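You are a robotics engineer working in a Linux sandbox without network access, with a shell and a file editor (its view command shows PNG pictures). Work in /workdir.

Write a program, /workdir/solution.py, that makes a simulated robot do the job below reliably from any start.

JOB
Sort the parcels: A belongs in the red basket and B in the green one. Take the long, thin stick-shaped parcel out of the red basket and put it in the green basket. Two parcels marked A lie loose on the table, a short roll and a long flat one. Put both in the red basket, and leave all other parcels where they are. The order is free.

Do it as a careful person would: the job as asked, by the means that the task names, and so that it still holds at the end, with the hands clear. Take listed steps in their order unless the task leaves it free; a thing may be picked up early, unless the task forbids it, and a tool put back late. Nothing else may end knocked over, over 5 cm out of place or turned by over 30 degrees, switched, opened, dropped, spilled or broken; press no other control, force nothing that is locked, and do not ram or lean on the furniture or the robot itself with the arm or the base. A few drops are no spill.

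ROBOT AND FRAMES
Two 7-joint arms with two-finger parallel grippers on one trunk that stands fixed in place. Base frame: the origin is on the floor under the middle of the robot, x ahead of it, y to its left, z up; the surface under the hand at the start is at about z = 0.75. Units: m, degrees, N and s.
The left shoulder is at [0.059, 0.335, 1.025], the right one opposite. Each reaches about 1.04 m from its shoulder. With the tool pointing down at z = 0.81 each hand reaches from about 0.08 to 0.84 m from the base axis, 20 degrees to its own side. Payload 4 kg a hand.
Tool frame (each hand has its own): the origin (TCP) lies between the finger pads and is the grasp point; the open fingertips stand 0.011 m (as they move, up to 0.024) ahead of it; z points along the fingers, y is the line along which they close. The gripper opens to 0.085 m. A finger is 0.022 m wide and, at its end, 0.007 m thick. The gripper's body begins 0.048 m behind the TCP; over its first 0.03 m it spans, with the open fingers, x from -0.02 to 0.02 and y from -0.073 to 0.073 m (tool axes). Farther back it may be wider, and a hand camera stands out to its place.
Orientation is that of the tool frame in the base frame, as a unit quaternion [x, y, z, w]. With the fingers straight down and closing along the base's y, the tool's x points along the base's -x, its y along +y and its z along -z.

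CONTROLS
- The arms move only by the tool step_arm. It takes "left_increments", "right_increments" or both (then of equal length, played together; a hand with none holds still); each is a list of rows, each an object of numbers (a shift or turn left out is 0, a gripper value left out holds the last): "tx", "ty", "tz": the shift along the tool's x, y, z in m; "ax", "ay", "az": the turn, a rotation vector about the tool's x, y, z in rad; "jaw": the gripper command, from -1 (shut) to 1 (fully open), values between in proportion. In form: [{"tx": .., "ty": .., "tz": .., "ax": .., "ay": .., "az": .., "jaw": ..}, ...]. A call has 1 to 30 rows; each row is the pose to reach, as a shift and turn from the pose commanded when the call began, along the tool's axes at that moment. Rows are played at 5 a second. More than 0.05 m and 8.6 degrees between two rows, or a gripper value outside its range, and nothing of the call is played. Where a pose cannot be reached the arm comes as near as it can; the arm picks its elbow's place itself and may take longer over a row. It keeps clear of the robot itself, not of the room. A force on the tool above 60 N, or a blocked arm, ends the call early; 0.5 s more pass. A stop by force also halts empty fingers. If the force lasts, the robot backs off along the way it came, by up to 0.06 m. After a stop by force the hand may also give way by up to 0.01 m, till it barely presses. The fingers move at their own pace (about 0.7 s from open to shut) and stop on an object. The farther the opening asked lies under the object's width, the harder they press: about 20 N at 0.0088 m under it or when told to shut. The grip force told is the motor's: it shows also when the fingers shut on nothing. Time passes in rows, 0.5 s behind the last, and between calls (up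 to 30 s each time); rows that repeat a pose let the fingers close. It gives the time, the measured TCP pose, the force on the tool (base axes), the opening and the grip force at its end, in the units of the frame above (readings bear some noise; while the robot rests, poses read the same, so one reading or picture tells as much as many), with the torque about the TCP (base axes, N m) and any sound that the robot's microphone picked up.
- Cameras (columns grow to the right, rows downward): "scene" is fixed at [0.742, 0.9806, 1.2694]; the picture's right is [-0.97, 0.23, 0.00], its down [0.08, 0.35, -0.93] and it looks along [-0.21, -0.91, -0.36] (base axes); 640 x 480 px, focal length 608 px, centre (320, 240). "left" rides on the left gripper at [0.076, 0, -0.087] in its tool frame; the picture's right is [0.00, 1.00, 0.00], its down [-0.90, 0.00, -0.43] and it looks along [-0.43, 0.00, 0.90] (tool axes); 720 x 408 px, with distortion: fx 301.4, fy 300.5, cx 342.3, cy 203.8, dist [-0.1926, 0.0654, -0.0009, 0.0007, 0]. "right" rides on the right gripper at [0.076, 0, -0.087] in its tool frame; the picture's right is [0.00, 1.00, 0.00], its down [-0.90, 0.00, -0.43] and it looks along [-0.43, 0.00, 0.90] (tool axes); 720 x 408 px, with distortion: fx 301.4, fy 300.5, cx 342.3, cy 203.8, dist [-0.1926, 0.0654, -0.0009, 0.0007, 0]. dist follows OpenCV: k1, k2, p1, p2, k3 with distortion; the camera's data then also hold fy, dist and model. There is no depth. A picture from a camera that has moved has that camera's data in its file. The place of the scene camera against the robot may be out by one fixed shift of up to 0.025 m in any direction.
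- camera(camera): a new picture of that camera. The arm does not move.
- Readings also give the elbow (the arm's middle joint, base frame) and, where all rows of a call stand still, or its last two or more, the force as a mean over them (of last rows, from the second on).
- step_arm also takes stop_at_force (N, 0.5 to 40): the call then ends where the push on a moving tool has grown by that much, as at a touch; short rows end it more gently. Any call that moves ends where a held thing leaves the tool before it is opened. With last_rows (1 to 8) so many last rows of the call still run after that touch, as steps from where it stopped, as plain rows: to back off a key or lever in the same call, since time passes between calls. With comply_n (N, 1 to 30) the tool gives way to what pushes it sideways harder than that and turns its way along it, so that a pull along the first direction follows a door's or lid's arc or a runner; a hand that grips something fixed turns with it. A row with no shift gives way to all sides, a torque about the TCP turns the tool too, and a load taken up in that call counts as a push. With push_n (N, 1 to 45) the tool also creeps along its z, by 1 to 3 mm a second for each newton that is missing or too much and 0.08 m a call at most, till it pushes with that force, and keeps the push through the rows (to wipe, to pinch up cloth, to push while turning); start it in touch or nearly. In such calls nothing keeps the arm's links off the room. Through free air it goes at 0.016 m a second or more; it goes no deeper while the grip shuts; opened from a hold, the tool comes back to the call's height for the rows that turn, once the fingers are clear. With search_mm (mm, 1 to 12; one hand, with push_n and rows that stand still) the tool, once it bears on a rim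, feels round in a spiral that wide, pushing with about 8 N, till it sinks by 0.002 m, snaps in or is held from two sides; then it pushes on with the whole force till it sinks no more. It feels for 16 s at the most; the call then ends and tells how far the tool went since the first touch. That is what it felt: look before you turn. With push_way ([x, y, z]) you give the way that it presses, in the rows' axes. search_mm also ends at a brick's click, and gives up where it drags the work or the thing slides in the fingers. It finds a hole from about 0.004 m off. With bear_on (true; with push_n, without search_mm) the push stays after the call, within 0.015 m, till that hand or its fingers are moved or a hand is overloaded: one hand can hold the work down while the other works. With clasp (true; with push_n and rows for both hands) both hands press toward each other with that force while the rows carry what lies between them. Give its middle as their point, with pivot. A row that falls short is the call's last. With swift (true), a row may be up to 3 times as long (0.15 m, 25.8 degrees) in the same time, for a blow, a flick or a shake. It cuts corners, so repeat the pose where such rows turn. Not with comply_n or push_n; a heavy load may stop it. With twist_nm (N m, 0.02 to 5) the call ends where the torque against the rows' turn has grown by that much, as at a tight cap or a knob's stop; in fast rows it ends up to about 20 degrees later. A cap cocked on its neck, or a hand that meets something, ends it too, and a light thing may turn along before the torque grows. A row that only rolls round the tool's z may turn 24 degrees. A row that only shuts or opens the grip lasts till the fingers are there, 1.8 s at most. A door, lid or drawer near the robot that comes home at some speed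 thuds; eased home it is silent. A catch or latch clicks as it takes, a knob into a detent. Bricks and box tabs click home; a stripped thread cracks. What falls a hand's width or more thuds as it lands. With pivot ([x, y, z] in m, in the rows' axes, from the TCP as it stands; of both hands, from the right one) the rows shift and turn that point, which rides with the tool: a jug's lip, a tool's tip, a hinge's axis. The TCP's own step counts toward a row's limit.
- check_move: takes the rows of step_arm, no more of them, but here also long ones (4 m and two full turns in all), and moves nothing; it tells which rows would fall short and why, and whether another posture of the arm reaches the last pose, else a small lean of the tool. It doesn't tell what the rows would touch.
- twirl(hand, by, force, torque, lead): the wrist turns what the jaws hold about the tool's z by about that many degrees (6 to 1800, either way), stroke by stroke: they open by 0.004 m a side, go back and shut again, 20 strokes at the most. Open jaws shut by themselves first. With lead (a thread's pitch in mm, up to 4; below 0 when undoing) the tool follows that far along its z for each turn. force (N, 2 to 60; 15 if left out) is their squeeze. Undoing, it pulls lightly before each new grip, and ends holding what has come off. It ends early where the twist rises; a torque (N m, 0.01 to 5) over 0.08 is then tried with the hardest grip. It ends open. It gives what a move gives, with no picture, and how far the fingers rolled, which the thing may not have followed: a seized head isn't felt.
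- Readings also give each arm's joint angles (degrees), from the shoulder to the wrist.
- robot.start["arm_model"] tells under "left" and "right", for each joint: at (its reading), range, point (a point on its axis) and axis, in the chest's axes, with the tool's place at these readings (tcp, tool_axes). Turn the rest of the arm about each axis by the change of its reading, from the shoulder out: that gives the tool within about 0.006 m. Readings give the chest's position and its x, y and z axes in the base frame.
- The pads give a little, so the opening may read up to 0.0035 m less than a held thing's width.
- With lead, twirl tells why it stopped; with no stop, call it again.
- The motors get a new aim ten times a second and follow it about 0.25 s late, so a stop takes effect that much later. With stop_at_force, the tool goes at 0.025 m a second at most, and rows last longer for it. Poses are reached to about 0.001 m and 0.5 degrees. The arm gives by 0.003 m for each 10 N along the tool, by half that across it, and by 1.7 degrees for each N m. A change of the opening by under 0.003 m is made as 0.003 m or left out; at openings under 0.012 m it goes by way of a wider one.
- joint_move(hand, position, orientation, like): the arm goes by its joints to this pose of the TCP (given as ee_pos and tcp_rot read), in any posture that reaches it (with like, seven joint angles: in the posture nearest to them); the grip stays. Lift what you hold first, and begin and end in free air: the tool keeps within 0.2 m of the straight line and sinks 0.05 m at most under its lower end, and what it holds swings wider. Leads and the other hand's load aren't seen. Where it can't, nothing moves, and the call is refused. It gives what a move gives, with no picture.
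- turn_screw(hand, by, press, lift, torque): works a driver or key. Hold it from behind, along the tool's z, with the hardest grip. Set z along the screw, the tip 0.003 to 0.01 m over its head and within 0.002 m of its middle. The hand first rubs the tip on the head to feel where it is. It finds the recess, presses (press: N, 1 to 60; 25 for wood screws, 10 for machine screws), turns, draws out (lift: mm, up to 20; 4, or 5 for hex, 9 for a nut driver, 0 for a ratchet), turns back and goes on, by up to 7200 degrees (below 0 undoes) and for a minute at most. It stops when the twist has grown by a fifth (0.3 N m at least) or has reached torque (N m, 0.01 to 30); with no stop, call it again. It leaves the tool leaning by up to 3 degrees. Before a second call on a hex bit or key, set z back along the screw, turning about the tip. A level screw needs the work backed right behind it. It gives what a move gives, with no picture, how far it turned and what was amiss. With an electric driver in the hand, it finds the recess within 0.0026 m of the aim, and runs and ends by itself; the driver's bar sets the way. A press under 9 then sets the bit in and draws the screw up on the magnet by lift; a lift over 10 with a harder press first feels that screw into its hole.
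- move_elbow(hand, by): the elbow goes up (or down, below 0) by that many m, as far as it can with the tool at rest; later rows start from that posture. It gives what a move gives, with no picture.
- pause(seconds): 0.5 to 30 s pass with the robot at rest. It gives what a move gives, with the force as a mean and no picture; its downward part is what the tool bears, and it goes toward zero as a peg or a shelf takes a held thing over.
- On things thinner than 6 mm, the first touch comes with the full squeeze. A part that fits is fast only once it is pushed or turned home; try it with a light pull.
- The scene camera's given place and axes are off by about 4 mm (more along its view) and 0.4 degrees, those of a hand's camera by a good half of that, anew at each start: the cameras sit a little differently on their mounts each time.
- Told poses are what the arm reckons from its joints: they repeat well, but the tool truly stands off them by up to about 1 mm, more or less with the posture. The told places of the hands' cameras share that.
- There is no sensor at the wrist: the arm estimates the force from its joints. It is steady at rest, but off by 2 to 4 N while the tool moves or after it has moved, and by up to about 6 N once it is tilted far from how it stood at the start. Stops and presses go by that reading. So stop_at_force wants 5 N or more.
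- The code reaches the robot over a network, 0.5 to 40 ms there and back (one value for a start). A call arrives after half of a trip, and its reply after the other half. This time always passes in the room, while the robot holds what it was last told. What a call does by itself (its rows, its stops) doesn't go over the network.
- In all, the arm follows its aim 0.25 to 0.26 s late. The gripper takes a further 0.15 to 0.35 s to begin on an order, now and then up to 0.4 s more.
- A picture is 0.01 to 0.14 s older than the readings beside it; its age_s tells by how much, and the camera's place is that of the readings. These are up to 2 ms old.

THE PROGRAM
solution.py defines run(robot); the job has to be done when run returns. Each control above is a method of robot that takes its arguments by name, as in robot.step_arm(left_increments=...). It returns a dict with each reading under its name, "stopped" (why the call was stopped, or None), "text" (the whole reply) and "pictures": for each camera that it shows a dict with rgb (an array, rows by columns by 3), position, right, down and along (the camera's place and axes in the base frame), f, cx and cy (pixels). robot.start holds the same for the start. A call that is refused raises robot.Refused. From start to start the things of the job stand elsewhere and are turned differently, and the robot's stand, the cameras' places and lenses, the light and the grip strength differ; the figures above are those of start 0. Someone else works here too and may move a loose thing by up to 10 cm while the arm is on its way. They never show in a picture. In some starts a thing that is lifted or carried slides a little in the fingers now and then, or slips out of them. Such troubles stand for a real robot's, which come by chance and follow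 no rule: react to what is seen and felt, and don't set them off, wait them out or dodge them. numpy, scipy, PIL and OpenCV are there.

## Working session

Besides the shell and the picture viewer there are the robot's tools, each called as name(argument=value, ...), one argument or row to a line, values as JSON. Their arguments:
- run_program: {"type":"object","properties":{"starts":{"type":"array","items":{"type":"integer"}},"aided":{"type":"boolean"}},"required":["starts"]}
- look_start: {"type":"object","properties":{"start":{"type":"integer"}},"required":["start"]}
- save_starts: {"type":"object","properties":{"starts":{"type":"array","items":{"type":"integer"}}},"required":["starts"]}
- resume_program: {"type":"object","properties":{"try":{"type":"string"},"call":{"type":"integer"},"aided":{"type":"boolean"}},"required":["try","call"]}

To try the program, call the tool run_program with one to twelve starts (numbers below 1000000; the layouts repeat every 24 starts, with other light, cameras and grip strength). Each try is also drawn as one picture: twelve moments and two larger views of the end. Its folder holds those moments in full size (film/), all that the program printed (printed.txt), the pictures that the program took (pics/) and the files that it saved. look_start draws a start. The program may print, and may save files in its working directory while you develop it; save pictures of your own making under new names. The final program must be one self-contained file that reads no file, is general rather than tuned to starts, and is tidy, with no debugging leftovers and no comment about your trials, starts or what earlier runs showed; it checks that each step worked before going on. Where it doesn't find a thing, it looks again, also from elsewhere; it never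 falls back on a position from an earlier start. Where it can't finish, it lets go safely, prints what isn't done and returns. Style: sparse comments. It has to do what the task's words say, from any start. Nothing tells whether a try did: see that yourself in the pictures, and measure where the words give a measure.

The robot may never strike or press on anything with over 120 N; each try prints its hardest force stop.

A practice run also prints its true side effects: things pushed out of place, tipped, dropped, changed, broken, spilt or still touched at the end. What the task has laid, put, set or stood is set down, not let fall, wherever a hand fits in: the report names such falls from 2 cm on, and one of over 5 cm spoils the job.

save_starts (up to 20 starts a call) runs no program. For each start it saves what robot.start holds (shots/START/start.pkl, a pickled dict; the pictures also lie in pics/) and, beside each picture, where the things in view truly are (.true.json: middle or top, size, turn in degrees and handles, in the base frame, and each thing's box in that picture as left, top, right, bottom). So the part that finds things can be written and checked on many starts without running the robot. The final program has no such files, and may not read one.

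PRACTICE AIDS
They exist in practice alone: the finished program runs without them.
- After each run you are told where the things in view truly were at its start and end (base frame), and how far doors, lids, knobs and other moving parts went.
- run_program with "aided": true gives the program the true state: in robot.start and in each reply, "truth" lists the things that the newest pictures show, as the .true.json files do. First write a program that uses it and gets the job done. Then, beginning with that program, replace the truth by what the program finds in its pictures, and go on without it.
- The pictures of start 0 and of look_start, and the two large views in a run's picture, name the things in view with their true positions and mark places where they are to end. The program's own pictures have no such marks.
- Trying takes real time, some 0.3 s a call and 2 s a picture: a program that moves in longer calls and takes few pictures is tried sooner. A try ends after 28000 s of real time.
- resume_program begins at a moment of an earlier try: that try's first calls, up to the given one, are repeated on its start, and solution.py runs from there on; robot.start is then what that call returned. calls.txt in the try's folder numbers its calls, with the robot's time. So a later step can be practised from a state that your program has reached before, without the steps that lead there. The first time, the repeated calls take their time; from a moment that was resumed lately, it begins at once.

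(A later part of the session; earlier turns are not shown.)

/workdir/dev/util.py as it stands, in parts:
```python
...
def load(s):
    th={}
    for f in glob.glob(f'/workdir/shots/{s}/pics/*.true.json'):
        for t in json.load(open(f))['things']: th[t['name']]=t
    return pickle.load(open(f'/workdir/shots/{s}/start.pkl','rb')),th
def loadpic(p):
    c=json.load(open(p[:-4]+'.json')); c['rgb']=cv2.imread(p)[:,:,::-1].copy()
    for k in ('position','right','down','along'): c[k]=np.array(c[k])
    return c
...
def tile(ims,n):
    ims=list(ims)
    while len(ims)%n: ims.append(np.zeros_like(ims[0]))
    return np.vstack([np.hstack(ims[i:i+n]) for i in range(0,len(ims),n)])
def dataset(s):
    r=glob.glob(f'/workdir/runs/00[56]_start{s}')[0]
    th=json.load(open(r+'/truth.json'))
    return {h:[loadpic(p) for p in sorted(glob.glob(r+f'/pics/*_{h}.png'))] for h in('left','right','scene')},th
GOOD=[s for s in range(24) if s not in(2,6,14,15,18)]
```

View /tmp/a.png

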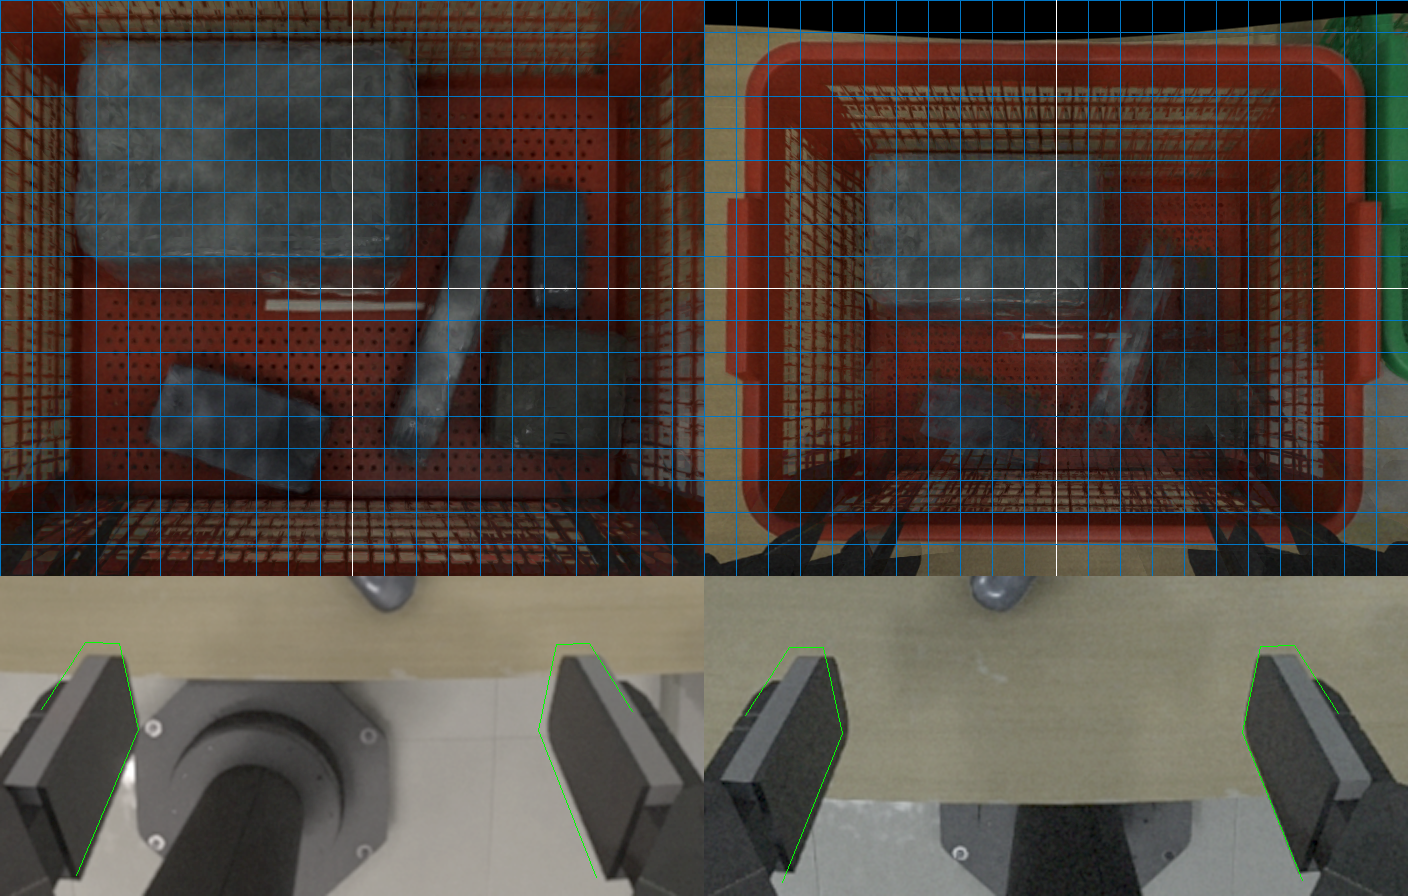

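```bash
cd /workdir/dev; cat > p1.py <<'E'
"""Sort three parcels into two baskets.

The stick and the roll are taken with one hand. The flat parcel is wider than the jaws, so it
is slid square to the red basket and carried between both hands. Poses are 4x4 matrices in the
base frame; lengths are in m and angles in rad.
"""
import itertools

import cv2
import numpy as np
from scipy.optimize import minimize
from scipy.spatial.transform import Rotation

HANDS = ("left", "right")
OTHER = {"left": "right", "right": "left"}
SIDE = {"left": 1, "right": -1}
DEG = np.pi / 180
X, Y, Z = np.eye(3)

TABLE = 0.75
FLOOR = TABLE + 0.004
RIM = TABLE + 0.12
TRAVEL = RIM + 0.065
SIZE = {
    "stick": np.array([0.183, 0.029, 0.024]),
    "roll": np.array([0.107, 0.029, 0.022]),
    "flat": np.array([0.227, 0.091, 0.020]),
}
OUTLINE = {"stick": (0.181, 0.027), "roll": (0.101, 0.028), "flat": (0.227, 0.090), "basket": (0.385, 0.308)}
HOME = {"stick": "green", "roll": "red", "flat": "red"}
FLOOR_HALF = np.array([0.163, 0.125])
WALL_FLARE = 0.016
RIM_REACH = 0.034

SHOULDER = {hand: np.array([0.06, 0.333 * SIDE[hand], 1.025]) for hand in HANDS}
UPPER_ARM, FOREARM, WRIST_TO_TCP = 0.421, 0.314, 0.31
CAMERA = np.array([0.076, 0.0, -0.087])
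OPEN = 0.085

CELL, LAYER, LAYERS = 0.002, 0.005, 28
CORNER = np.array([0.1, -0.95])
CELLS = (600, 950)


class Setback(Exception):
    """A step did not work; the scene has to be looked at anew."""


# Geometry

def spin(vector):
    return Rotation.from_rotvec(vector).as_matrix()


def pose(position=(0, 0, 0), axes=np.eye(3)):
    position = np.asarray(position, float)
    result = np.zeros(position.shape[:-1] + (4, 4))
    result[..., :3, :3], result[..., :3, 3], result[..., 3, 3] = axes, position, 1
    return result


def shifted(frame, by):
    return pose(by) @ frame


def at_height(frame, z):
    result = frame.copy()
    result[..., 2, 3] = z
    return result


def apply(frame, points):
    return points @ frame[..., :3, :3].swapaxes(-1, -2) + frame[..., None, :3, 3]


def local(frame, points):
    return (points - frame[:3, 3]) @ frame[:3, :3]


def wrap(angle, period=2 * np.pi):
    return (angle + period / 2) % period - period / 2


def bearing(vector):
    return np.arctan2(vector[..., 1], vector[..., 0])


def span(vector):
    return np.hypot(vector[..., 0], vector[..., 1])


def downward(yaw=0.0, pitch=0.0, roll=0.0):
    """Tool axes with the camera toward yaw and the fingers pitched toward it."""
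    return spin(yaw * Z) @ spin(roll * X) @ spin(-pitch * Y) @ np.diag([1, -1, -1])


def lean_and_yaw(axes):
    normal = np.cross(-Z, axes[:, 2])
    sine = np.linalg.norm(normal)
    lean = normal * np.arctan2(sine, -axes[2, 2]) / max(sine, 1e-9)
    return lean, bearing(spin(-lean) @ axes[:, 0])


def lattice(xs, ys, z=0.0):
    x, y = np.meshgrid(xs, ys, indexing="ij")
    return np.dstack([x, y, np.full_like(x, z)])


def spread(low, high, step):
    return np.linspace(low, high, max(2, int(np.ceil(abs(high - low) / step)) + 1))


def underside(name):
    half = SIZE[name] / 2
    return lattice(spread(-half[0], half[0], 0.01), spread(-half[1], half[1], 0.015), -half[2]).reshape(-1, 3)


def covers(frame, name, points, margin):
    """Which points lie over or under a parcel."""
    level = pose(frame[:3, 3], spin(bearing(frame[:3, 0]) * Z))
    half = SIZE[name][:2] / 2 * [span(frame[:3, 0]), 1] + margin
    return (np.abs(local(level, points)[..., :2]) <= half).all(-1)


def beyond_floor(basket, points):
    return (np.abs(local(basket, points)[..., :2]) - FLOOR_HALF).max(-1)


def aligned(frame, like):
    return frame if frame[:3, 0] @ like[:3, 0] >= 0 else frame @ pose(axes=spin(np.pi * Z))


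def mismatch(first, second, length):
    """How far the ends of a thing lie apart in two of its poses."""
    ends = np.array([X, -X]) * length / 2
    return span(apply(first, ends) - apply(aligned(second, first), ends)).max()


GRID = lattice(*(CORNER[k] + CELL * np.arange(CELLS[k]) for k in range(2)), TABLE)


def cell_of(points):
    return tuple(np.clip(np.rint((points[..., k] - CORNER[k]) / CELL).astype(int), 0, CELLS[k] - 1) for k in range(2))


def disc(cells):
    return cv2.getStructuringElement(cv2.MORPH_ELLIPSE, (cells, cells))


def distance_to(mask):
    return np.minimum(cv2.distanceTransform((~mask).astype(np.uint8), cv2.DIST_L2, 5) * CELL, 1.0)


# The robot's shape and reach

def tip_reach(opening):
    return np.sqrt(0.0572 ** 2 - (opening / 2 - 0.006) ** 2) - 0.0331


def finger_sections(opening):
    """Cross sections (z, half width along x, inner y, outer y) from a fingertip back to the palm."""
    tip, inner = tip_reach(opening), opening / 2
    return np.array([
        (tip, 0.011, inner, inner + 0.008),
        (tip - 0.015, 0.011, inner, inner + 0.013),
        (tip - 0.035, 0.014, inner, inner + 0.018),
        (tip - 0.048, 0.019, inner, inner + 0.031),
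        (-0.068, 0.02, 0.008, max(0.064, inner + 0.03)),
    ])


def hand_points(opening):
    sections = np.vstack([finger_sections(opening), (-0.088, 0.022, 0, 0.062), (-0.097, 0.038, 0, 0.04),
                          (-0.2, 0.04, 0, 0.035)])
    points = []
    for first, second in zip(sections, sections[1:]):
        for z, half, inner, outer in np.linspace(first, second, int((first[0] - second[0]) / 0.009) + 1, False):
            points += [(x, y, z) for x in (-half, half) for y in (inner, (inner + outer) / 2, outer)] + [(0, outer, z)]
    points += [(x, 0.016, z) for x in (-0.056, 0.068, 0.096) for z in (-0.078, -0.09, -0.102, -0.114)]
    points += [(0.075, y, -0.13) for y in (0.015, 0.045)]
    return np.vstack([points, np.array(points) * [1, -1, 1]])


def posture(hand, frames):
    """Joint angles (degrees) with the elbow up, and the distance from shoulder to wrist."""
    wrist = frames[..., :3, 3] - WRIST_TO_TCP * frames[..., :3, 2] - SHOULDER[hand]
    stretch, turn = np.linalg.norm(wrist, axis=-1), bearing(wrist)
    elbow = np.arccos(np.clip((stretch ** 2 - UPPER_ARM ** 2 - FOREARM ** 2) / (2 * UPPER_ARM * FOREARM), -1, 1))
    raised = np.arctan2(FOREARM * np.sin(elbow), UPPER_ARM + FOREARM * np.cos(elbow))
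    shoulder = np.arctan2(span(wrist), wrist[..., 2]) - raised
    forearm = spin(turn[..., None] * Z) @ spin((shoulder + elbow)[..., None] * Y)
    rest = forearm.swapaxes(-1, -2) @ frames[..., :3, :3]
    twist, bend = bearing(rest[..., 2]), np.arccos(np.clip(rest[..., 2, 2], -1, 1))
    roll = np.arctan2(-rest[..., 2, 1], rest[..., 2, 0])
    side = SIDE[hand]
    return np.stack([-side * turn, shoulder, 0 * turn, elbow, side * twist, bend, side * roll], -1) / DEG, stretch


def toward_limit(value, easy, limit):
    """A cost that is 0 up to easy, 1 at the limit and infinite beyond it."""
    part = np.maximum((value - easy) / (limit - easy), 0)
    return np.where(part > 1, np.inf, part ** 2)


def strain(hand, frames):
    angles, stretch = posture(hand, frames)
    turn, _, _, elbow, twist, bend, roll = np.moveaxis(np.abs(angles), -1, 0)
    return (toward_limit(stretch, 0.685, 0.724) + toward_limit(elbow, 132, 142) + toward_limit(turn, 60, 85)
            + toward_limit(twist, 50, 95) + toward_limit(bend, 100, 112) + toward_limit(bend, 22, 10)
            + toward_limit(roll, 105, 160))


# Pictures

def project(picture, points):
    offset = points - picture["position"]
    depth = np.maximum(offset @ picture["along"], 0.01)
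    x, y = offset @ picture["right"] / depth, offset @ picture["down"] / depth
    k1, k2, p1, p2, k3 = picture.get("dist", np.zeros(5))
    r2 = x * x + y * y
    capped = np.minimum(r2, 4.0)
    scale = 1 + capped * (k1 + capped * (k2 + capped * k3))
    u = picture["f"] * (x * scale + 2 * p1 * x * y + p2 * (r2 + 2 * x * x)) + picture["cx"]
    v = picture.get("fy", picture["f"]) * (y * scale + p1 * (r2 + 2 * y * y) + 2 * p2 * x * y) + picture["cy"]
    return np.clip(np.stack([u, v], -1), -5000, 5000).astype(np.float32)


def lookup(image, pixels):
    return cv2.remap(image, pixels, None, cv2.INTER_LINEAR, borderValue=(np.nan,) * 4)


def seen_mean(values, axis=0):
    values = np.asarray(values)
    count = np.isfinite(values).sum(axis)
    return np.where(count > 0, np.nansum(values, axis) / np.maximum(count, 1), np.nan).astype(np.float32)


def ramp(values, low, high):
    return np.clip((values - low) / (high - low), 0, 1)


def log_colour(picture):
    return np.log(cv2.GaussianBlur(np.asarray(picture["rgb"], np.float32), (0, 0), 0.8) + 12)


def wood_tint(pictures):
    """The table's log red/green and green/blue ratios, as this camera renders them."""
    points = lattice(np.arange(0.42, 0.9, 0.01), np.arange(-0.6, 0.6, 0.01), TABLE)
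    tints = np.vstack([-np.diff(lookup(log_colour(p), project(p, points))).reshape(-1, 2) for p in pictures])
    wooden = tints[(np.abs(tints[:, 0] - 0.1) < 0.25) & (tints[:, 1] > 0.1)]
    if len(wooden) < 100:
        raise Setback("the table is not in view")
    return np.median(wooden, 0)


def mount_error(shots):
    """The shift of a hand's camera (tool axes) that puts the open fingers where they are seen."""
    picture, tool = shots[-1]
    image = cv2.GaussianBlur(np.mean([log_colour(p).max(2) for p, _ in shots], 0), (0, 0), 0.8)
    edges = [((-0.011, 0.0425, -0.022), (-0.011, 0.0425, 0.005), -X),
             ((0.011, 0.0437, 0.0085), (0.011, 0.0483, 0.0085), X),
             ((0.011, 0.0495, 0.004), (0.011, 0.0495, 0.0075), X)]
    on, out = [], []
    for (first, last, outward), mirror in itertools.product(edges, ([1, 1, 1], [1, -1, 1])):
        on.append(np.linspace(first, last, 8) * mirror)
        out.append([outward * 0.0008])
    on, out = np.array(on), np.array(out)

    def misfit(shift_mm):
        inner, outer = (lookup(image, project(picture, apply(tool, on + s * out - shift_mm / 1000))) for s in (-1, 1))
        return float(np.mean(inner - outer)) + 0.0004 * shift_mm @ shift_mm

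    start = min(np.array(list(itertools.product(np.arange(-6, 6.1, 1.5), repeat=3))), key=misfit)
    simplex = np.vstack([start, start + np.eye(3)])
    return minimize(misfit, start, method="Nelder-Mead", options={"initial_simplex": simplex, "xatol": 0.05}).x / 1000


class View:
    """A hand camera's picture as maps of colour classes, NaN where the hand or its load hides the scene."""

    def __init__(self, picture, tool, opening, tint, shift, load=None):
        self.picture = dict(picture, position=picture["position"] + tool[:3, :3] @ shift)
        colour = log_colour(picture)
        redder, yellower = np.moveaxis(-np.diff(colour) - tint, -1, 0)
        red, green = ramp(redder, 0.12, 0.4), ramp(-redder, 0.36, 0.6)
        grey = ramp(-redder - yellower, 0.12, 0.34) * (1 - green) * (1 - red)
        shade = colour.mean(2)
        self.maps = {
            "red": red,
            "green": green,
            "grey": grey,
            "wood": (np.abs(redder) < 0.1) & (np.abs(yellower) < 0.14),
            "light": colour[..., 2],
            "parcel": grey - colour.max(2),
            "texture": np.dstack([2 * (shade - cv2.GaussianBlur(shade, (0, 0), 4)), redder, yellower]),
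        }
        rings = np.array([[(x, y, z) for x in (-half, half) for y in (inner, outer)]
                          for z, half, inner, outer in finger_sections(opening)])
        solids = [rings[k:k + 2].reshape(-1, 3) * [1, side, 1] for k in range(len(rings) - 1) for side in (1, -1)]
        solids.append(lattice([-0.02, 0.02], [-0.04, 0.04], -0.064).reshape(-1, 3))
        hidden = np.zeros(shade.shape, np.uint8)
        for solid in solids + ([] if load is None else [load]):
            hull = cv2.convexHull(project(self.picture, apply(tool, solid)).astype(np.int32))
            cv2.fillConvexPoly(hidden, hull, 1)
        hidden = cv2.dilate(hidden, disc(15)) > 0
        for key, values in self.maps.items():
            self.maps[key] = values.astype(np.float32)
            self.maps[key][hidden] = np.nan

    def sample(self, key, points):
        return lookup(self.maps[key], project(self.picture, points))


def field(views, key):
    return lambda points: seen_mean([view.sample(key, points) for view in views])


def match_outline(level, fill, outline, middle, radius, step):
    """The best pose of a rectangle at whose four sides `level` drops, and its score from 0 to 1."""
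    cells = int((radius + outline[0] / 2) / step) + 6
    steps = np.arange(-cells, cells + 1) * step
    offsets = lattice(steps, steps)
    images = [np.asarray(source(middle + offsets), np.float32) for source in (level, fill)]
    length, width = (side / step for side in outline)
    best = (-1.0, None)
    for yaw in spread(0, np.pi, min(6 / length, 7.5 * DEG))[:-1]:
        turn = cv2.getRotationMatrix2D((cells, cells), -yaw / DEG, 1)
        height, inside = (cv2.warpAffine(image, turn, image.shape, borderValue=np.nan) for image in images)
        score = cv2.blur(np.nan_to_num(inside, nan=0.5), (int(width * 0.35) * 2 + 1, int(length * 0.45) * 2 + 1))
        for axis, reach, window, least, power in ((1, width, (1, int(length * 0.45) * 2 + 1), 0.0, 0.5),
                                                  (0, length, (int(width * 0.3) * 2 + 1, 1), 0.12, 0.25)):
            drop = np.roll(height, 2, axis) - np.roll(height, -2, axis)
            for sign in (1, -1):
                edge = cv2.blur(np.nan_to_num(ramp(sign * drop, 0.05, 0.6), nan=0.3), window)
                score *= np.maximum(np.roll(edge, -sign * round(reach / 2), axis), least) ** power
        score = cv2.GaussianBlur(score, (3, 3), 0) * (span(offsets) <= radius)
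        peak = np.unravel_index(score.argmax(), score.shape)
        if score[peak] > best[0]:
            best = (float(score[peak]), pose(middle + spin(yaw * Z) @ offsets[peak], spin(yaw * Z)))
    return best


def refine_outline(level, outline, frame, reach=0.008):
    """Move a rectangle onto the steepest drops of `level` near its sides."""
    across = np.linspace(-reach, reach, 33)
    for _ in range(4):
        rows, misses = [np.diag([0.05, 0.05, 0.002])], [np.zeros(3)]
        for axis, sign, half in itertools.product((0, 1), (1, -1), (1, -1)):
            normal, tangent = (X, Y)[axis] * sign, (Y, X)[axis] * half
            along = np.linspace(0.19, 0.38, 16) * outline[1 - axis]
            edge = normal * outline[axis] / 2 + along[:, None] * tangent
            profile = seen_mean(level(apply(frame, edge[:, None] + across[:, None] * normal)))
            drop = np.maximum(np.nan_to_num(profile[:-4] - profile[4:]), 0)
            weight = min(drop.max() / 0.2, 1) ** 2 * np.isfinite(profile).all()
            rows.append(weight * np.array([[*normal[:2], np.cross(edge.mean(0), normal)[2]]]))
            misses.append([weight * (drop ** 4 @ across[2:-2]) / (np.sum(drop ** 4) + 1e-12)])
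        dx, dy, turn = np.linalg.lstsq(np.vstack(rows), np.concatenate(misses), rcond=None)[0]
        frame = pose(apply(frame, np.array([[dx, dy, 0]]))[0], spin(turn * Z) @ frame[:3, :3])
    return frame


def rough_basket(views, colour):
    points = GRID[::4, ::4] + 0.07 * Z
    mask = cv2.blur(np.nan_to_num(field(views, colour)(points)), (5, 5)) > 0.25
    count, labels, stats, _ = cv2.connectedComponentsWithStats(mask.astype(np.uint8))
    if count < 2 or stats[1:, cv2.CC_STAT_AREA].max() < 200:
        return None
    return points[labels == 1 + stats[1:, cv2.CC_STAT_AREA].argmax()].mean(0)


def find_basket(views, colour, near):
    level = field(views, colour)
    score, frame = match_outline(level, lambda points: np.ones(points.shape[:2]), OUTLINE["basket"],
                                 np.array([*near[:2], RIM - 0.008]), 0.14, 0.004)
    return refine_outline(level, OUTLINE["basket"], frame, 0.01) if score > 0.3 else None


def find_lying(views, name, near, radius, allowed, step=0.002):
    """Score and pose of a parcel whose middle is at the height of `near`."""
    level, grey = field(views, "parcel"), field(views, "grey")
    score, frame = match_outline(level, lambda points: np.where(allowed[cell_of(points)], grey(points), 0),
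                                 OUTLINE[name], near, radius, step)
    return score, refine_outline(level, OUTLINE[name], frame)


def has_label(view, name, frame):
    light = view.sample("light", apply(frame, underside(name)[None] * [0.9, 0.6, 0]))
    light = light[np.isfinite(light)]
    return light.size > 12 and np.ptp(np.percentile(light, [25, 88])) > 0.45


def stereo_heights(views, points):
    """Heights over the table at which the views agree, smoothed along rows and columns."""
    heights = np.arange(-0.006, 0.15, 0.003)
    costs = []
    for height in heights:
        samples = [view.sample("texture", points + height * Z) for view in views]
        pairs = np.array([np.minimum(np.abs(a - b).sum(2), 0.35) for a, b in itertools.combinations(samples, 2)])
        cost = (np.nansum(pairs, 0) + 0.045) / (np.isfinite(pairs).sum(0) + 0.3)
        costs.append(cv2.GaussianBlur(cost.astype(np.float32), (0, 0), 1.5))
    costs = np.dstack(costs)
    total = np.zeros_like(costs)
    for axis, direction in itertools.product((0, 1), (1, -1)):
        lines, sums = (np.moveaxis(volume, axis, 0)[::direction] for volume in (costs, total))
        path = np.zeros_like(lines[0])
        for line, summed in zip(lines, sums):
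            path = path - path.min(1, keepdims=True)
            cheapest = np.minimum(path, 0.5)
            cheapest[:, 1:] = np.minimum(cheapest[:, 1:], path[:, :-1] + 0.04)
            cheapest[:, :-1] = np.minimum(cheapest[:, :-1], path[:, 1:] + 0.04)
            path = line + cheapest
            summed += path
    return cv2.medianBlur(heights[total.argmin(2)].astype(np.float32), 5)


def parcel_heights(views, middle, baskets):
    """A map of how high parcels stand over the table around `middle`."""
    window = tuple(slice(max(index - 115, 0), index + 115) for index in cell_of(middle))
    points = GRID[window]
    heights = stereo_heights(views, points)
    surface = points + heights[..., None] * Z
    parcel = field(views, "grey")(surface) > 0.5
    for colour, basket in baskets.items():
        inside = beyond_floor(basket, points) < 0
        parcel[inside] = field(views, colour)(surface)[inside] < 0.5
    parcel = cv2.morphologyEx((parcel & (heights > 0.008)).astype(np.uint8), cv2.MORPH_OPEN, disc(7))
    result = np.zeros(CELLS, np.float32)
    result[window] = cv2.morphologyEx(heights * parcel, cv2.MORPH_OPEN, disc(7))
    return result


def find_ridge(views, heights, name, near, radius):
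    """Score and pose of the stick or the roll in a height map, however it is propped up."""
    ridge = ramp(heights - cv2.morphologyEx(heights, cv2.MORPH_OPEN, disc(23)), 0.004, 0.014)

    def level(points):
        return ridge[cell_of(points)]

    score, frame = match_outline(level, level, OUTLINE[name], near, radius, CELL)
    along = np.linspace(-0.42, 0.42, 24) * SIZE[name][0]
    tops = np.median(heights[cell_of(apply(frame, lattice(along, [-0.004, 0, 0.004])))], 1)
    slope = np.median((tops[12:] - tops[:12]) / (along[12:] - along[:12]))
    frame = at_height(frame, TABLE + np.median(tops - slope * along) - SIZE[name][2] / 2 * np.hypot(1, slope))
    frame = frame @ pose(axes=spin(-np.arctan(slope) * Y))
    return score, refine_outline(field(views, "parcel"), OUTLINE[name], frame, 0.006)

E
cat > t2.py <<'E'
from util import dataset,GOOD,load,tile
from p1 import *
import time,sys
def err(f,t):
    c=np.array(t.get('centre') or t.get('top')); d=(f[:3,3]-c)*1000
    return np.array([*d,wrap(bearing(f[:3,0])-t['yaw']*DEG,np.pi)/DEG])
np.set_printoptions(precision=1,suppress=True,linewidth=200)
E={}
for s in GOOD:
    P,th=dataset(s); d,_=load(s); V={}; line=f'{s} '
    for h in HANDS:
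        p0=P[h][0]; C=lambda p: pose(p['position'],np.array([p['right'],p['down'],p['along']]).T)
        M=np.linalg.inv(C(p0))@pose(d[h+'_ee_pos'],Rotation.from_quat(d[h+'_tcp_rot']).as_matrix())
        shots=[(p,C(p)@M) for p in P[h]]
        tint=wood_tint(P[h][:3]); sh=mount_error(shots[:3])*float(sys.argv[1]); E.setdefault('shift',[]).append([*sh*1000,0])
        V[h]=[View(p,t,OPEN,tint,sh) for p,t in shots]
    B={}
    for col,h in(('red','left'),('green','right')):
        r=rough_basket(V['left'][:3]+V['right'][:3],col); E.setdefault('rough'+col,[]).append(err(pose(r),th[col+' basket']))
        B[col]=find_basket(V[h][3:8],col,r); E.setdefault(col,[]).append(err(B[col],th[col+' basket']))
    H=parcel_heights(V['left'][3:8],B['red'][:3,3],B)
    sc,f=find_ridge(V['left'][3:8],H,'stick',B['red'][:3,3],.2); E.setdefault('stick',[]).append(err(f,th['thin stick parcel'])); line+=f'stick {sc:.2f} slope {f[2,0]:.2f} noroll {find_ridge(V["left"][3:8],H,"roll",B["red"][:3,3],.2)[0]:.2f} '
    ok=(beyond_floor(B['red'],GRID)>0)&(beyond_floor(B['green'],GRID)>0)&(GRID[...,0]>B['red'][0,3]-.47)
    for n,full,v in(('flat','long flat parcel',V['left'][8]),('roll','short roll parcel',V['right'][8])):
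        line+=f'| {n}: '
        for w in V['left'][:2]+V['right'][:2]:
            sc,f=find_lying([w],n,np.array([.5,w.picture['position'][1],.761]),.45,ok,.003)
            line+=f"{sc:.2f}{'L' if has_label(w,n,f) else '-'}{'ok' if np.abs(err(f,th[full])[:2]).max()<15 else 'XX'} "
        sc,f=find_lying([v],n,np.array(th[full]['centre'])+[.02,.03,0],.13,ok); E.setdefault(n,[]).append(err(f,th[full])); line+=f'close {sc:.2f}'
        ok&=~covers(f,n,GRID,.003)
    print(line,flush=True)
for k,v in E.items(): v=np.array(v); print(k,'mean',v.mean(0),'sd',v.std(0),'max',np.abs(v-v.mean(0)).max(0))
v=V['left'][3]; im=v.picture['rgb'][:,:,::-1].copy(); im[np.isnan(v.maps['red'])]+=np.uint8([80,0,0])
g=lambda a:cv2.cvtColor(np.clip(np.nan_to_num(a),0,255).astype(np.uint8),cv2.COLOR_GRAY2BGR)
cv2.imwrite('/tmp/a.png',tile([im,g(v.maps['grey']*255),g((v.maps['parcel']+5.5)*80),g(V['right'][3].maps['green']*255)],2))
E
export OMP_NUM_THREADS=1; (python3 t2.py 0 | tail -8 > /tmp/o0) & python3 t2.py 1; wait; cat /tmp/o0
```

```text
0 stick 0.88 slope -0.04 noroll 0.53 | flat: 0.94Lok 0.92Lok 1.00Lok 0.99Lok close 0.91| roll: 0.89Lok 0.24-XX 0.93Lok 0.94Lok close 0.86
1 stick 0.87 slope -0.04 noroll 0.53 | flat: 0.98Lok 0.95Lok 0.98Lok 0.91Lok close 0.68| roll: 0.83Lok 0.83Lok 0.87Lok 0.84Lok close 0.79
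3 stick 0.89 slope -0.04 noroll 0.55 | flat: 0.96Lok 0.99Lok 0.15-XX 0.13-XX close 0.80| roll: 0.77Lok 0.80Lok 0.88Lok 0.80Lok close 0.82
4 stick 0.89 slope -0.02 noroll 0.53 | flat: 1.00Lok 0.99Lok 1.00Lok 0.99Lok close 0.80| roll: 0.84Lok 0.25-XX 0.89Lok 0.89Lok close 0.69
5 stick 0.87 slope -0.04 noroll 0.54 | flat: 0.99Lok 1.00Lok 0.16-XX 0.13LXX close 0.93| roll: 0.35-XX 0.31-XX 0.48Lok 0.42Lok close 0.45
7 stick 0.85 slope -0.04 noroll 0.53 | flat: 1.00Lok 1.00Lok 0.95Lok 0.16-XX close 0.89| roll: 0.85Lok 0.85Lok 0.90Lok 0.88Lok close 0.80
8 stick 0.83 slope -0.04 noroll 0.53 | flat: 0.99Lok 1.00Lok 0.26LXX 0.15LXX close 0.90| roll: 0.86Lok 0.90Lok 0.88Lok 0.88Lok close 0.82
9 stick 0.88 slope 0.00 noroll 0.53 | flat: 0.85Lok 0.67Lok 1.00Lok 0.97Lok close 0.97| roll: 0.26-XX 0.27-XX 0.91Lok 0.92Lok close 0.74
10 stick 0.84 slope 0.00 noroll 0.53 | flat: 0.98Lok 0.77Lok 0.16LXX 0.20LXX close 0.95| roll: 0.90Lok 0.87Lok 0.90Lok 0.87Lok close 0.85
11 stick 0.83 slope -0.04 noroll 0.54 | flat: 1.00Lok 0.83Lok 0.97Lok 0.28LXX close 0.90| roll: 0.67Lok 0.23-XX 0.78Lok 0.62Lok close 0.82
12 stick 0.83 slope -0.04 noroll 0.54 | flat: 0.99Lok 0.99Lok 0.21LXX 0.13-XX close 0.70| roll: 0.84Lok 0.84Lok 0.86Lok 0.87Lok close 0.75
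13 stick 0.87 slope -0.04 noroll 0.54 | flat: 1.00Lok 1.00Lok 0.91Lok 0.15LXX close 0.85| roll: 0.78Lok 0.18-XX 0.85Lok 0.87Lok close 0.80
16 stick 0.88 slope 0.00 noroll 0.54 | flat: 1.00Lok 0.99Lok 1.00Lok 0.14LXX close 0.80| roll: 0.70Lok 0.66Lok 0.67Lok 0.72Lok close 0.62
17 stick 0.85 slope -0.04 noroll 0.54 | flat: 1.00Lok 1.00Lok 0.99Lok 0.17-XX close 0.86| roll: 0.91Lok 0.89Lok 0.87Lok 0.80Lok close 0.67
19 stick 0.90 slope 0.00 noroll 0.54 | flat: 1.00Lok 1.00Lok 0.12-XX 0.13-XX close 0.91| roll: 0.20-XX 0.35-XX 0.90Lok 0.92Lok close 0.87
20 stick 0.88 slope -0.04 noroll 0.54 | flat: 1.00Lok 0.99Lok 1.00Lok 1.00Lok close 0.85| roll: 0.24-XX 0.28-XX 0.90Lok 0.91Lok close 0.73
21 stick 0.89 slope 0.00 noroll 0.55 | flat: 0.98Lok 0.70Lok 0.97Lok 0.88Lok close 0.78| roll: 0.80Lok 0.24-XX 0.86Lok 0.86Lok close 0.78
22 stick 0.80 slope 0.00 noroll 0.50 | flat: 1.00Lok 1.00Lok 0.14-XX 0.17LXX close 0.90| roll: 0.89Lok 0.25LXX 0.89Lok 0.94Lok close 0.82
23 stick 0.86 slope 0.00 noroll 0.54 | flat: 1.00Lok 1.00Lok 0.29LXX 0.18-XX close 0.96| roll: 0.57Lok 0.26-XX 0.66Lok 0.70Lok close 0.61
shift mean [1.1 0.8 2.2 0. ] sd [2.5 2.1 4.5 0. ] max [6.3 5.4 8.5 0. ]
roughred mean [ 12.    1.4  48.3 -89. ] sd [ 4.3  4.8 26.   0. ] max [ 8.5  9.4 38.3  0. ]
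red mean [ 1.3 -1.5 90.3 -0.4] sd [ 1.4  1.6 26.   0.1] max [ 2.8  3.2 38.3  0.3]
roughgreen mean [ 7.7 -1.1 48.3  3.6] sd [ 8.1  7.4 26.  59.8] max [15.9 13.5 38.3 91.6]
green mean [ 2.4 -1.  90.3  0.1] sd [ 2.5  3.8 26.   0.4] max [ 4.6 11.3 38.3  1. ]
stick mean [ 3.1 -3.2 -1.7  0.7] sd [2.1 1.5 6.5 0.2] max [ 4.3  3.1 11.3  0.4]
flat mean [ 2.9 -1.7  0.   0.1] sd [1.3 1.6 0.  0.3] max [3.6 3.3 0.  0.6]
roll mean [ 3.2 -1.6  0.  -0.1] sd [1.9 2.2 0.  0.3] max [4.3 5.2 0.  0.6]
shift mean [0. 0. 0. 0.] sd [0. 0. 0. 0.] max [0. 0. 0. 0.]
roughred mean [ 13.7   2.6  48.3 -89. ] sd [ 3.8  3.8 26.   0. ] max [ 7.4  7.6 38.3  0. ]
red mean [-0.3  0.1 90.3 -0.4] sd [ 2.   1.6 26.   0.1] max [ 3.2  3.5 38.3  0.3]
roughgreen mean [ 8.5 -1.1 48.3  3.6] sd [ 7.1  7.1 26.  59.8] max [11.5 13.7 38.3 91.6]
green mean [ 0.2 -1.2 90.3  0.1] sd [ 2.2  1.8 26.   0.3] max [ 5.8  3.6 38.3  0.6]
stick mean [ 1.3 -1.7 -1.1  0.8] sd [2.1 1.5 2.3 0.2] max [3.3 3.1 4.8 0.3]
flat mean [ 1.3 -0.2  0.   0.1] sd [1.8 1.5 0.  0.4] max [3.1 3.4 0.  0.6]
roll mean [ 1.1 -1.5  0.  -0.1] sd [2.  1.8 0.  0.3] max [4.8 3.7 0.  0.6]
```

View /tmp/a.png

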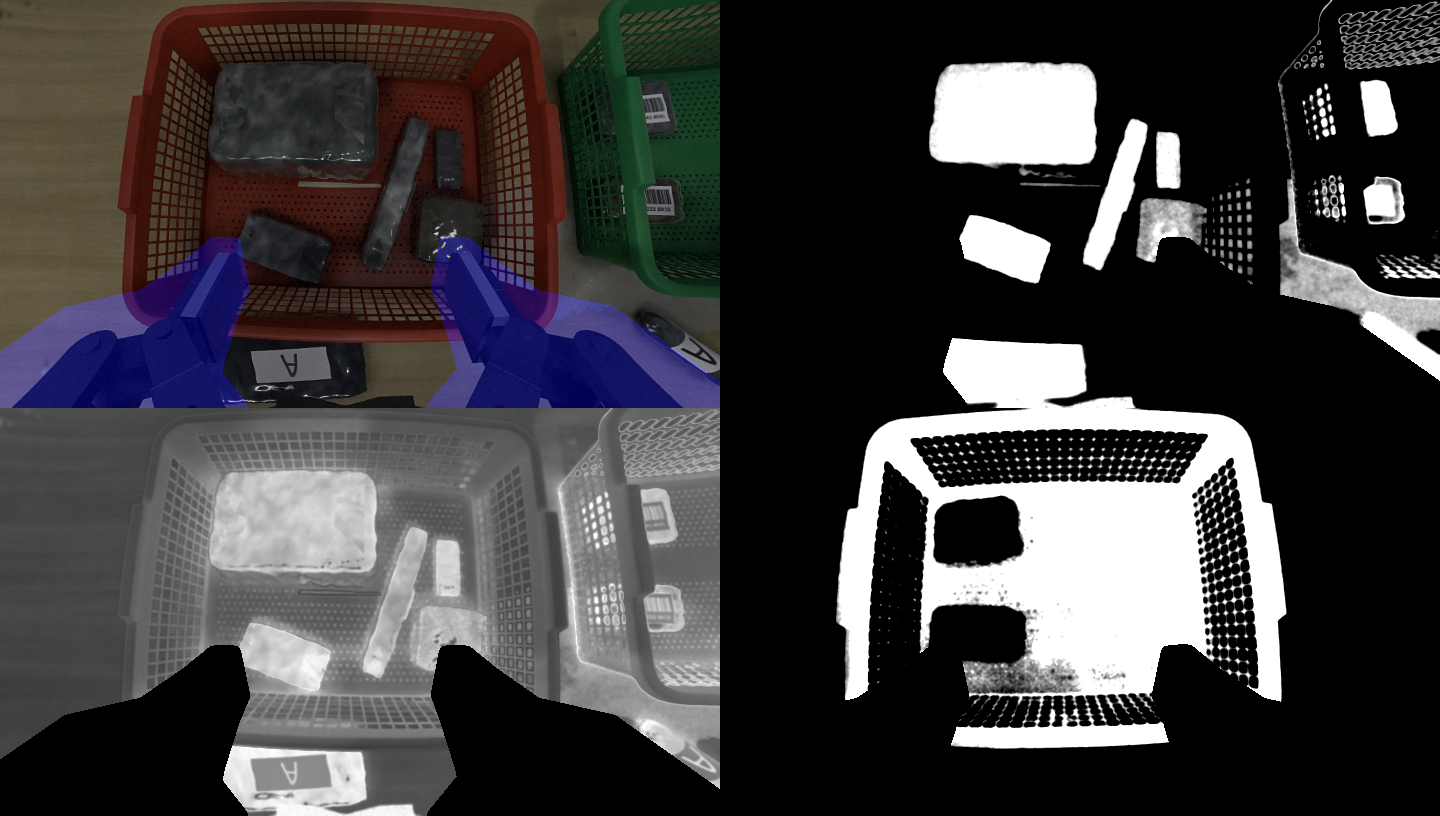

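```bash
cd /workdir/dev; python3 - <<'E'
import re
s=open('p1.py').read()
a=s.index('def mount_error'); b=s.index('class View'); s=s[:a]+s[b:]
s=s.replace("from scipy.optimize import minimize\n","").replace("import itertools\n","import itertools\nfrom collections import Counter, namedtuple\n")
s=s.replace("tint, shift, load=None","tint, load=None").replace('dict(picture, position=picture["position"] + tool[:3, :3] @ shift)','picture')
s=s.replace("ramp(-redder, 0.36, 0.6)","ramp(0.6 * yellower - redder, 0.08, 0.34)")
s=s.replace("allowed, step=0.002):","allowed):").replace("OUTLINE[name], near, radius, step)","OUTLINE[name], near, radius, 0.0028)")
s=s.replace("""    return (np.abs(local(basket, points)[..., :2]) - FLOOR_HALF).max(-1)
""",'''    """Level distance of points from a basket's floor, below 0 inside."""
    over = np.abs(local(basket, points)[..., :2]) - FLOOR_HALF
    return span(np.maximum(over, 0)) + np.minimum(over.max(-1), 0)
''')
s=s.replace("[-0.04, 0.04], -0.064)","[-0.04, 0.04], -0.054)")
s=s.replace("""    side = SIDE[hand]
    return np.stack""","""    flipped = np.abs(twist) > np.pi / 2
    twist, bend, roll = wrap(twist + flipped * np.pi), np.where(flipped, -bend, bend), wrap(roll + flipped * np.pi)
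    side = SIDE[hand]
    return np.stack""")
a=s.index('def strain'); b=s.index('# Pictures')
s=s[:a]+'''def strain(hand, frames):
    """The cost of tool poses to an arm; infinite out of its reach or by the other, parked arm."""
    angles, stretch = posture(hand, frames)
    turn, _, _, elbow, twist, bend, roll = np.moveaxis(angles, -1, 0)
    # At a nearly straight wrist the elbow's swing stands in for the forearm's twist.
    needed = twist * ramp(np.abs(bend), 15, 40)
    roll = wrap(roll + twist - needed, 360)
    return (toward_limit(stretch, 0.685, 0.724) + toward_limit(elbow, 132, 142) + toward_limit(np.abs(turn), 60, 85)
            + toward_limit(np.abs(needed), 50, 95) + toward_limit(bend, 100, 112) + 1.5 * ramp(bend, 25, 0)
            + toward_limit(np.abs(roll), 100, 155) + toward_limit(-SIDE[hand] * frames[..., 1, 3], 0.15, 0.24))


'''+s[b:]
open('p1.py','w').write(s)
E
cat > p2.py <<'E'

# Planning

Grip = namedtuple("Grip", "cost hand frame opening way kind")


class Obstacles:
    """Level distance to the nearest basket wall or parcel, in layers over the table."""

    def __init__(self, baskets, heights):
        self.layers = np.ones((LAYERS + 1, *CELLS), np.float32)
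        beyond = np.min([beyond_floor(basket, GRID) for basket in baskets], 0)
        handles = np.any([(np.abs(local(basket, GRID)[..., :2]) < (0.204, 0.058)).all(-1) for basket in baskets], 0)
        for k in range(LAYERS):
            z = TABLE + k * LAYER
            inner = WALL_FLARE * (z - TABLE) / (RIM - TABLE)
            within = (beyond < RIM_REACH) | handles if z > RIM - 0.024 else beyond < inner + 0.012
            self.layers[k] = distance_to((TABLE + heights > z + 0.002) | (within & (beyond > inner) & (z < RIM + 0.004)))

    def gap(self, frames, points, lifts=((0, 0, 0),)):
        placed, gaps = apply(frames, points), []
        for lift in lifts:
            moved = placed + lift
            layer = np.clip(((moved[..., 2] - TABLE) / LAYER).astype(int), 0, LAYERS)
            gaps.append(self.layers[(layer, *cell_of(moved))].min(-1))
        return np.min(gaps, 0)


def way_out(way=Z):
    return np.outer([0, 0.025, 0.05, 0.075, 0.1], way)


def crowding(gap, roomy=0.016):
    return 3 * toward_limit(-gap, -roomy, -0.0015)


def strain_with_lift(hand, frames):
    return strain(hand, frames) + strain(hand, at_height(frames, TRAVEL))


def cheapest(costs, surcharge, bound=np.inf, batch=150):
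    """Minimise costs + surcharge(indices), working out the surcharge only where it can matter."""
    best, order = None, np.argsort(costs)
    for start in range(0, len(order), batch):
        chosen = order[start:start + batch]
        chosen = chosen[costs[chosen] < bound]
        if not len(chosen):
            break
        totals = costs[chosen] + surcharge(chosen)
        if totals.min() < bound:
            bound, best = totals.min(), chosen[totals.argmin()]
    return bound, best


def reaching_down(axes, through, lowest, opening):
    """The tool pose whose axis runs through a point and whose fingertips end at height `lowest`."""
    corners = lattice([-0.011, 0.011], [-opening / 2 - 0.007, opening / 2 + 0.007], tip_reach(opening))
    depth = (lowest - through[2] - (corners @ axes[2]).min()) / axes[2, 2]
    return pose(through + depth * axes[:, 2], axes)


def grasp_options(name, parcel, obstacles, walled):
    """One-handed grips across the stick or the roll, in its own frame: the best for each hand and lean."""
    length, width, height = SIZE[name]
    offsets = np.linspace(-0.27, 0.27, 11) * length
    shapes = {opening: hand_points(opening) for opening in (0.042, 0.048, 0.056, 0.066)}
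    best = {}
    for flip, pitch, roll, opening in itertools.product((0, 180), (-32, -22, -11, 0, 11, 20, 28, 35, 42),
                                                        (0, -7, 7, -13, 13), shapes):
        axes = downward(flip * DEG, pitch * DEG, roll * DEG)
        closing = 0 if roll else tip_reach(width) - tip_reach(opening)
        middle = reaching_down(axes, np.zeros(3), 0.003 + closing - height / 2, opening)
        if middle[:3, 3] @ axes[:, 2] + tip_reach(width) < 0:
            continue
        frames = shifted(middle, np.outer(offsets, X))
        tools = parcel @ frames
        way = Z if walled else -tools[0, :3, 2]
        if way[2] < 0.6 or tools[0, 2, 2] > -0.6:
            continue
        gap = np.minimum(obstacles.gap(tools, shapes[opening], way_out(way)), (opening - width) / 2)
        shared = crowding(gap) + (offsets / length / 0.2) ** 2 + (pitch / 38) ** 2 + (roll / 9) ** 2
        for hand in HANDS:
            costs = shared + strain(hand, tools) + strain(hand, at_height(shifted(tools, 0.1 * way), TRAVEL))
            kind, k = (name, hand, flip, pitch), costs.argmin()
            if costs[k] < (best[kind].cost if kind in best else np.inf):
                best[kind] = Grip(costs[k], hand, frames[k], opening, way, kind)
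    return list(best.values())


def poses_at(points, yaws):
    return np.concatenate([pose(points.reshape(-1, 3), spin(yaw * Z)) for yaw in yaws])


def basket_spots(name, basket, obstacles):
    points = apply(at_height(basket, FLOOR + SIZE[name][2] / 2),
                   lattice(spread(-0.14, 0.14, 0.008), spread(-0.104, 0.104, 0.008)))
    spots = poses_at(points, np.arange(0, 360, 10) * DEG)
    costs = crowding(obstacles.gap(spots, underside(name)) - 0.004, 0.022)
    return spots[np.isfinite(costs)], costs[np.isfinite(costs)]


def relay_spots(name, taker, bare, obstacles):
    """Places on the bare table from which the hand `taker` can take a parcel on."""
    points = lattice(spread(0.32, 0.74, 0.015), spread(-0.4, 0.4, 0.015), TABLE + SIZE[name][2] / 2)
    spots = poses_at(points[bare[cell_of(points)] > 0.03], np.arange(0, 360, 15) * DEG)
    outline = underside(name)
    costs = (crowding(obstacles.gap(spots, outline, way_out()[::4]) - 0.008, 0.05)
             + toward_limit(-bare[cell_of(apply(spots, outline))].min(-1), -0.05, -0.004))
    spots, costs = spots[np.isfinite(costs)], costs[np.isfinite(costs)]
    taking = [strain_with_lift(taker, spots @ pose(axes=downward(flip, 25 * DEG))) for flip in (0, np.pi)]
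    costs = costs + np.min(taking, 0)
    return spots[np.isfinite(costs)], costs[np.isfinite(costs)]


def plan_carry(name, parcel, grips, spots, spot_costs, obstacles, bound=np.inf):
    """The cheapest pair of grip and spot under `bound`, as (cost, pair or None)."""
    shape, best = hand_points(SIZE[name][1] + 0.014), None
    spot_costs = (spot_costs + span(spots[:, :3, 3] - parcel[:3, 3])
                  + 0.15 * np.abs(wrap(bearing(spots[:, :3, 0]) - bearing(parcel[:3, 0]))))
    for grip in sorted(grips, key=lambda grip: grip.cost):
        if grip.cost >= bound or not len(spots):
            break
        tools = spots @ grip.frame
        bound, k = cheapest(grip.cost + spot_costs + strain_with_lift(grip.hand, tools),
                            lambda some: crowding(obstacles.gap(tools[some], shape, way_out()[:3]), 0.02), bound)
        if k is not None:
            best = (grip, spots[k])
    return bound, best


def clasp_grips(left_lean, right_lean):
    """Two open fingers at the flat parcel's left end and a shut hand at its right: a three-point hold."""
    length, _, height = SIZE["flat"]
    grips = {}
    for hand, axes, thickness, opening in (
            ("left", spin(-left_lean * X) @ downward(np.pi), 0.011, 0.044 - 0.1 * left_lean),
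            ("right", downward(-np.pi / 2, right_lean), 0.0125, 0.0)):
        frame = reaching_down(axes, SIDE[hand] * (length / 2 + thickness) * X, 0.0025 - height / 2, opening)
        grips[hand] = Grip(0, hand, frame, opening, Z, "clasp")
    return grips


def clasp_tools(parcel, grips, apart=0.0, up=0.0):
    return {hand: parcel @ shifted(grip.frame, SIDE[hand] * apart * X + up * Z) for hand, grip in grips.items()}


def clasp_strain(spots, grips):
    return sum(strain(hand, tools) + strain(hand, shifted(tools, np.outer(FLAT_TRAVEL - spots[:, 2, 3], Z)))
               for hand, tools in clasp_tools(spots, grips).items())


def clasp_crowding(spots, grips, obstacles, apart):
    return sum(crowding(obstacles.gap(tools, hand_points(grips[hand].opening), way_out()))
               for hand, tools in clasp_tools(spots, grips, apart).items()) / 2


def plan_clasp(basket, obstacles):
    """The lowest berth in the basket to which both hands can bring the flat parcel, and their grips."""
    square = np.pi / 2 + wrap(bearing(basket[:3, 0]), np.pi / 2)
    points = apply(pose(basket[:3, 3], spin(square * Z)), lattice(spread(-0.04, 0.04, 0.005), spread(-0.08, 0.08, 0.004)))
    spots = poses_at(points, square + np.array([-20, -10, -3, 0, 3, 10, 20]) * DEG)
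    spots = np.concatenate([at_height(spots, TABLE + SIZE["flat"][2] / 2 + rest) for rest in np.arange(0.0055, 0.09, LAYER)])
    costs = crowding(obstacles.gap(spots, underside("flat")) - 0.002, 0.014) + 130 * (spots[:, 2, 3] - TABLE)
    spots, costs = spots[np.isfinite(costs)], costs[np.isfinite(costs)]
    bound, best = np.inf, None
    for left_lean, right_lean in itertools.product((0, 4, 7), (12, 18, 24, 29, 34)) if len(spots) else ():
        grips = clasp_grips(left_lean * DEG, right_lean * DEG)
        bound, k = cheapest(costs + (left_lean / 7) ** 2 + (right_lean / 40) ** 2 + clasp_strain(spots, grips),
                            lambda some: clasp_crowding(spots[some], grips, obstacles, 0.003), bound)
        if k is not None:
            best = (grips, spots[k])
    if best is None:
        raise Setback("no room in the basket that both hands can reach")
    return best


def staging_costs(spots, grips, obstacles, inset):
    """How well the flat parcel can be clasped and lifted at these places on the table."""
    return (clasp_strain(spots, grips) + clasp_crowding(spots, grips, obstacles, 0.012)
            + crowding(obstacles.gap(spots, underside("flat"), way_out()) - 0.008, 0.03)
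            + toward_limit(-inset[cell_of(spots[:, :3, 3])], -0.11, -0.05))


def slide_routes(parcel, goal):
    """Ways to slide a parcel to the goal: aside, round on the spot, and on."""
    turn = wrap(bearing(goal[:3, 0]) - bearing(parcel[:3, 0]), np.pi)
    detours = lattice(spread(-0.09, 0.09, 0.015), spread(-0.15, 0.15, 0.05)).reshape(-1, 3)
    for via, angle in itertools.product([goal[:3, 3], *(parcel[:3, 3] + detours)], (turn, turn - np.copysign(np.pi, turn))):
        turned = [pose(via, spin(part * angle * Z) @ parcel[:3, :3]) for part in np.linspace(0, 1, 9)]
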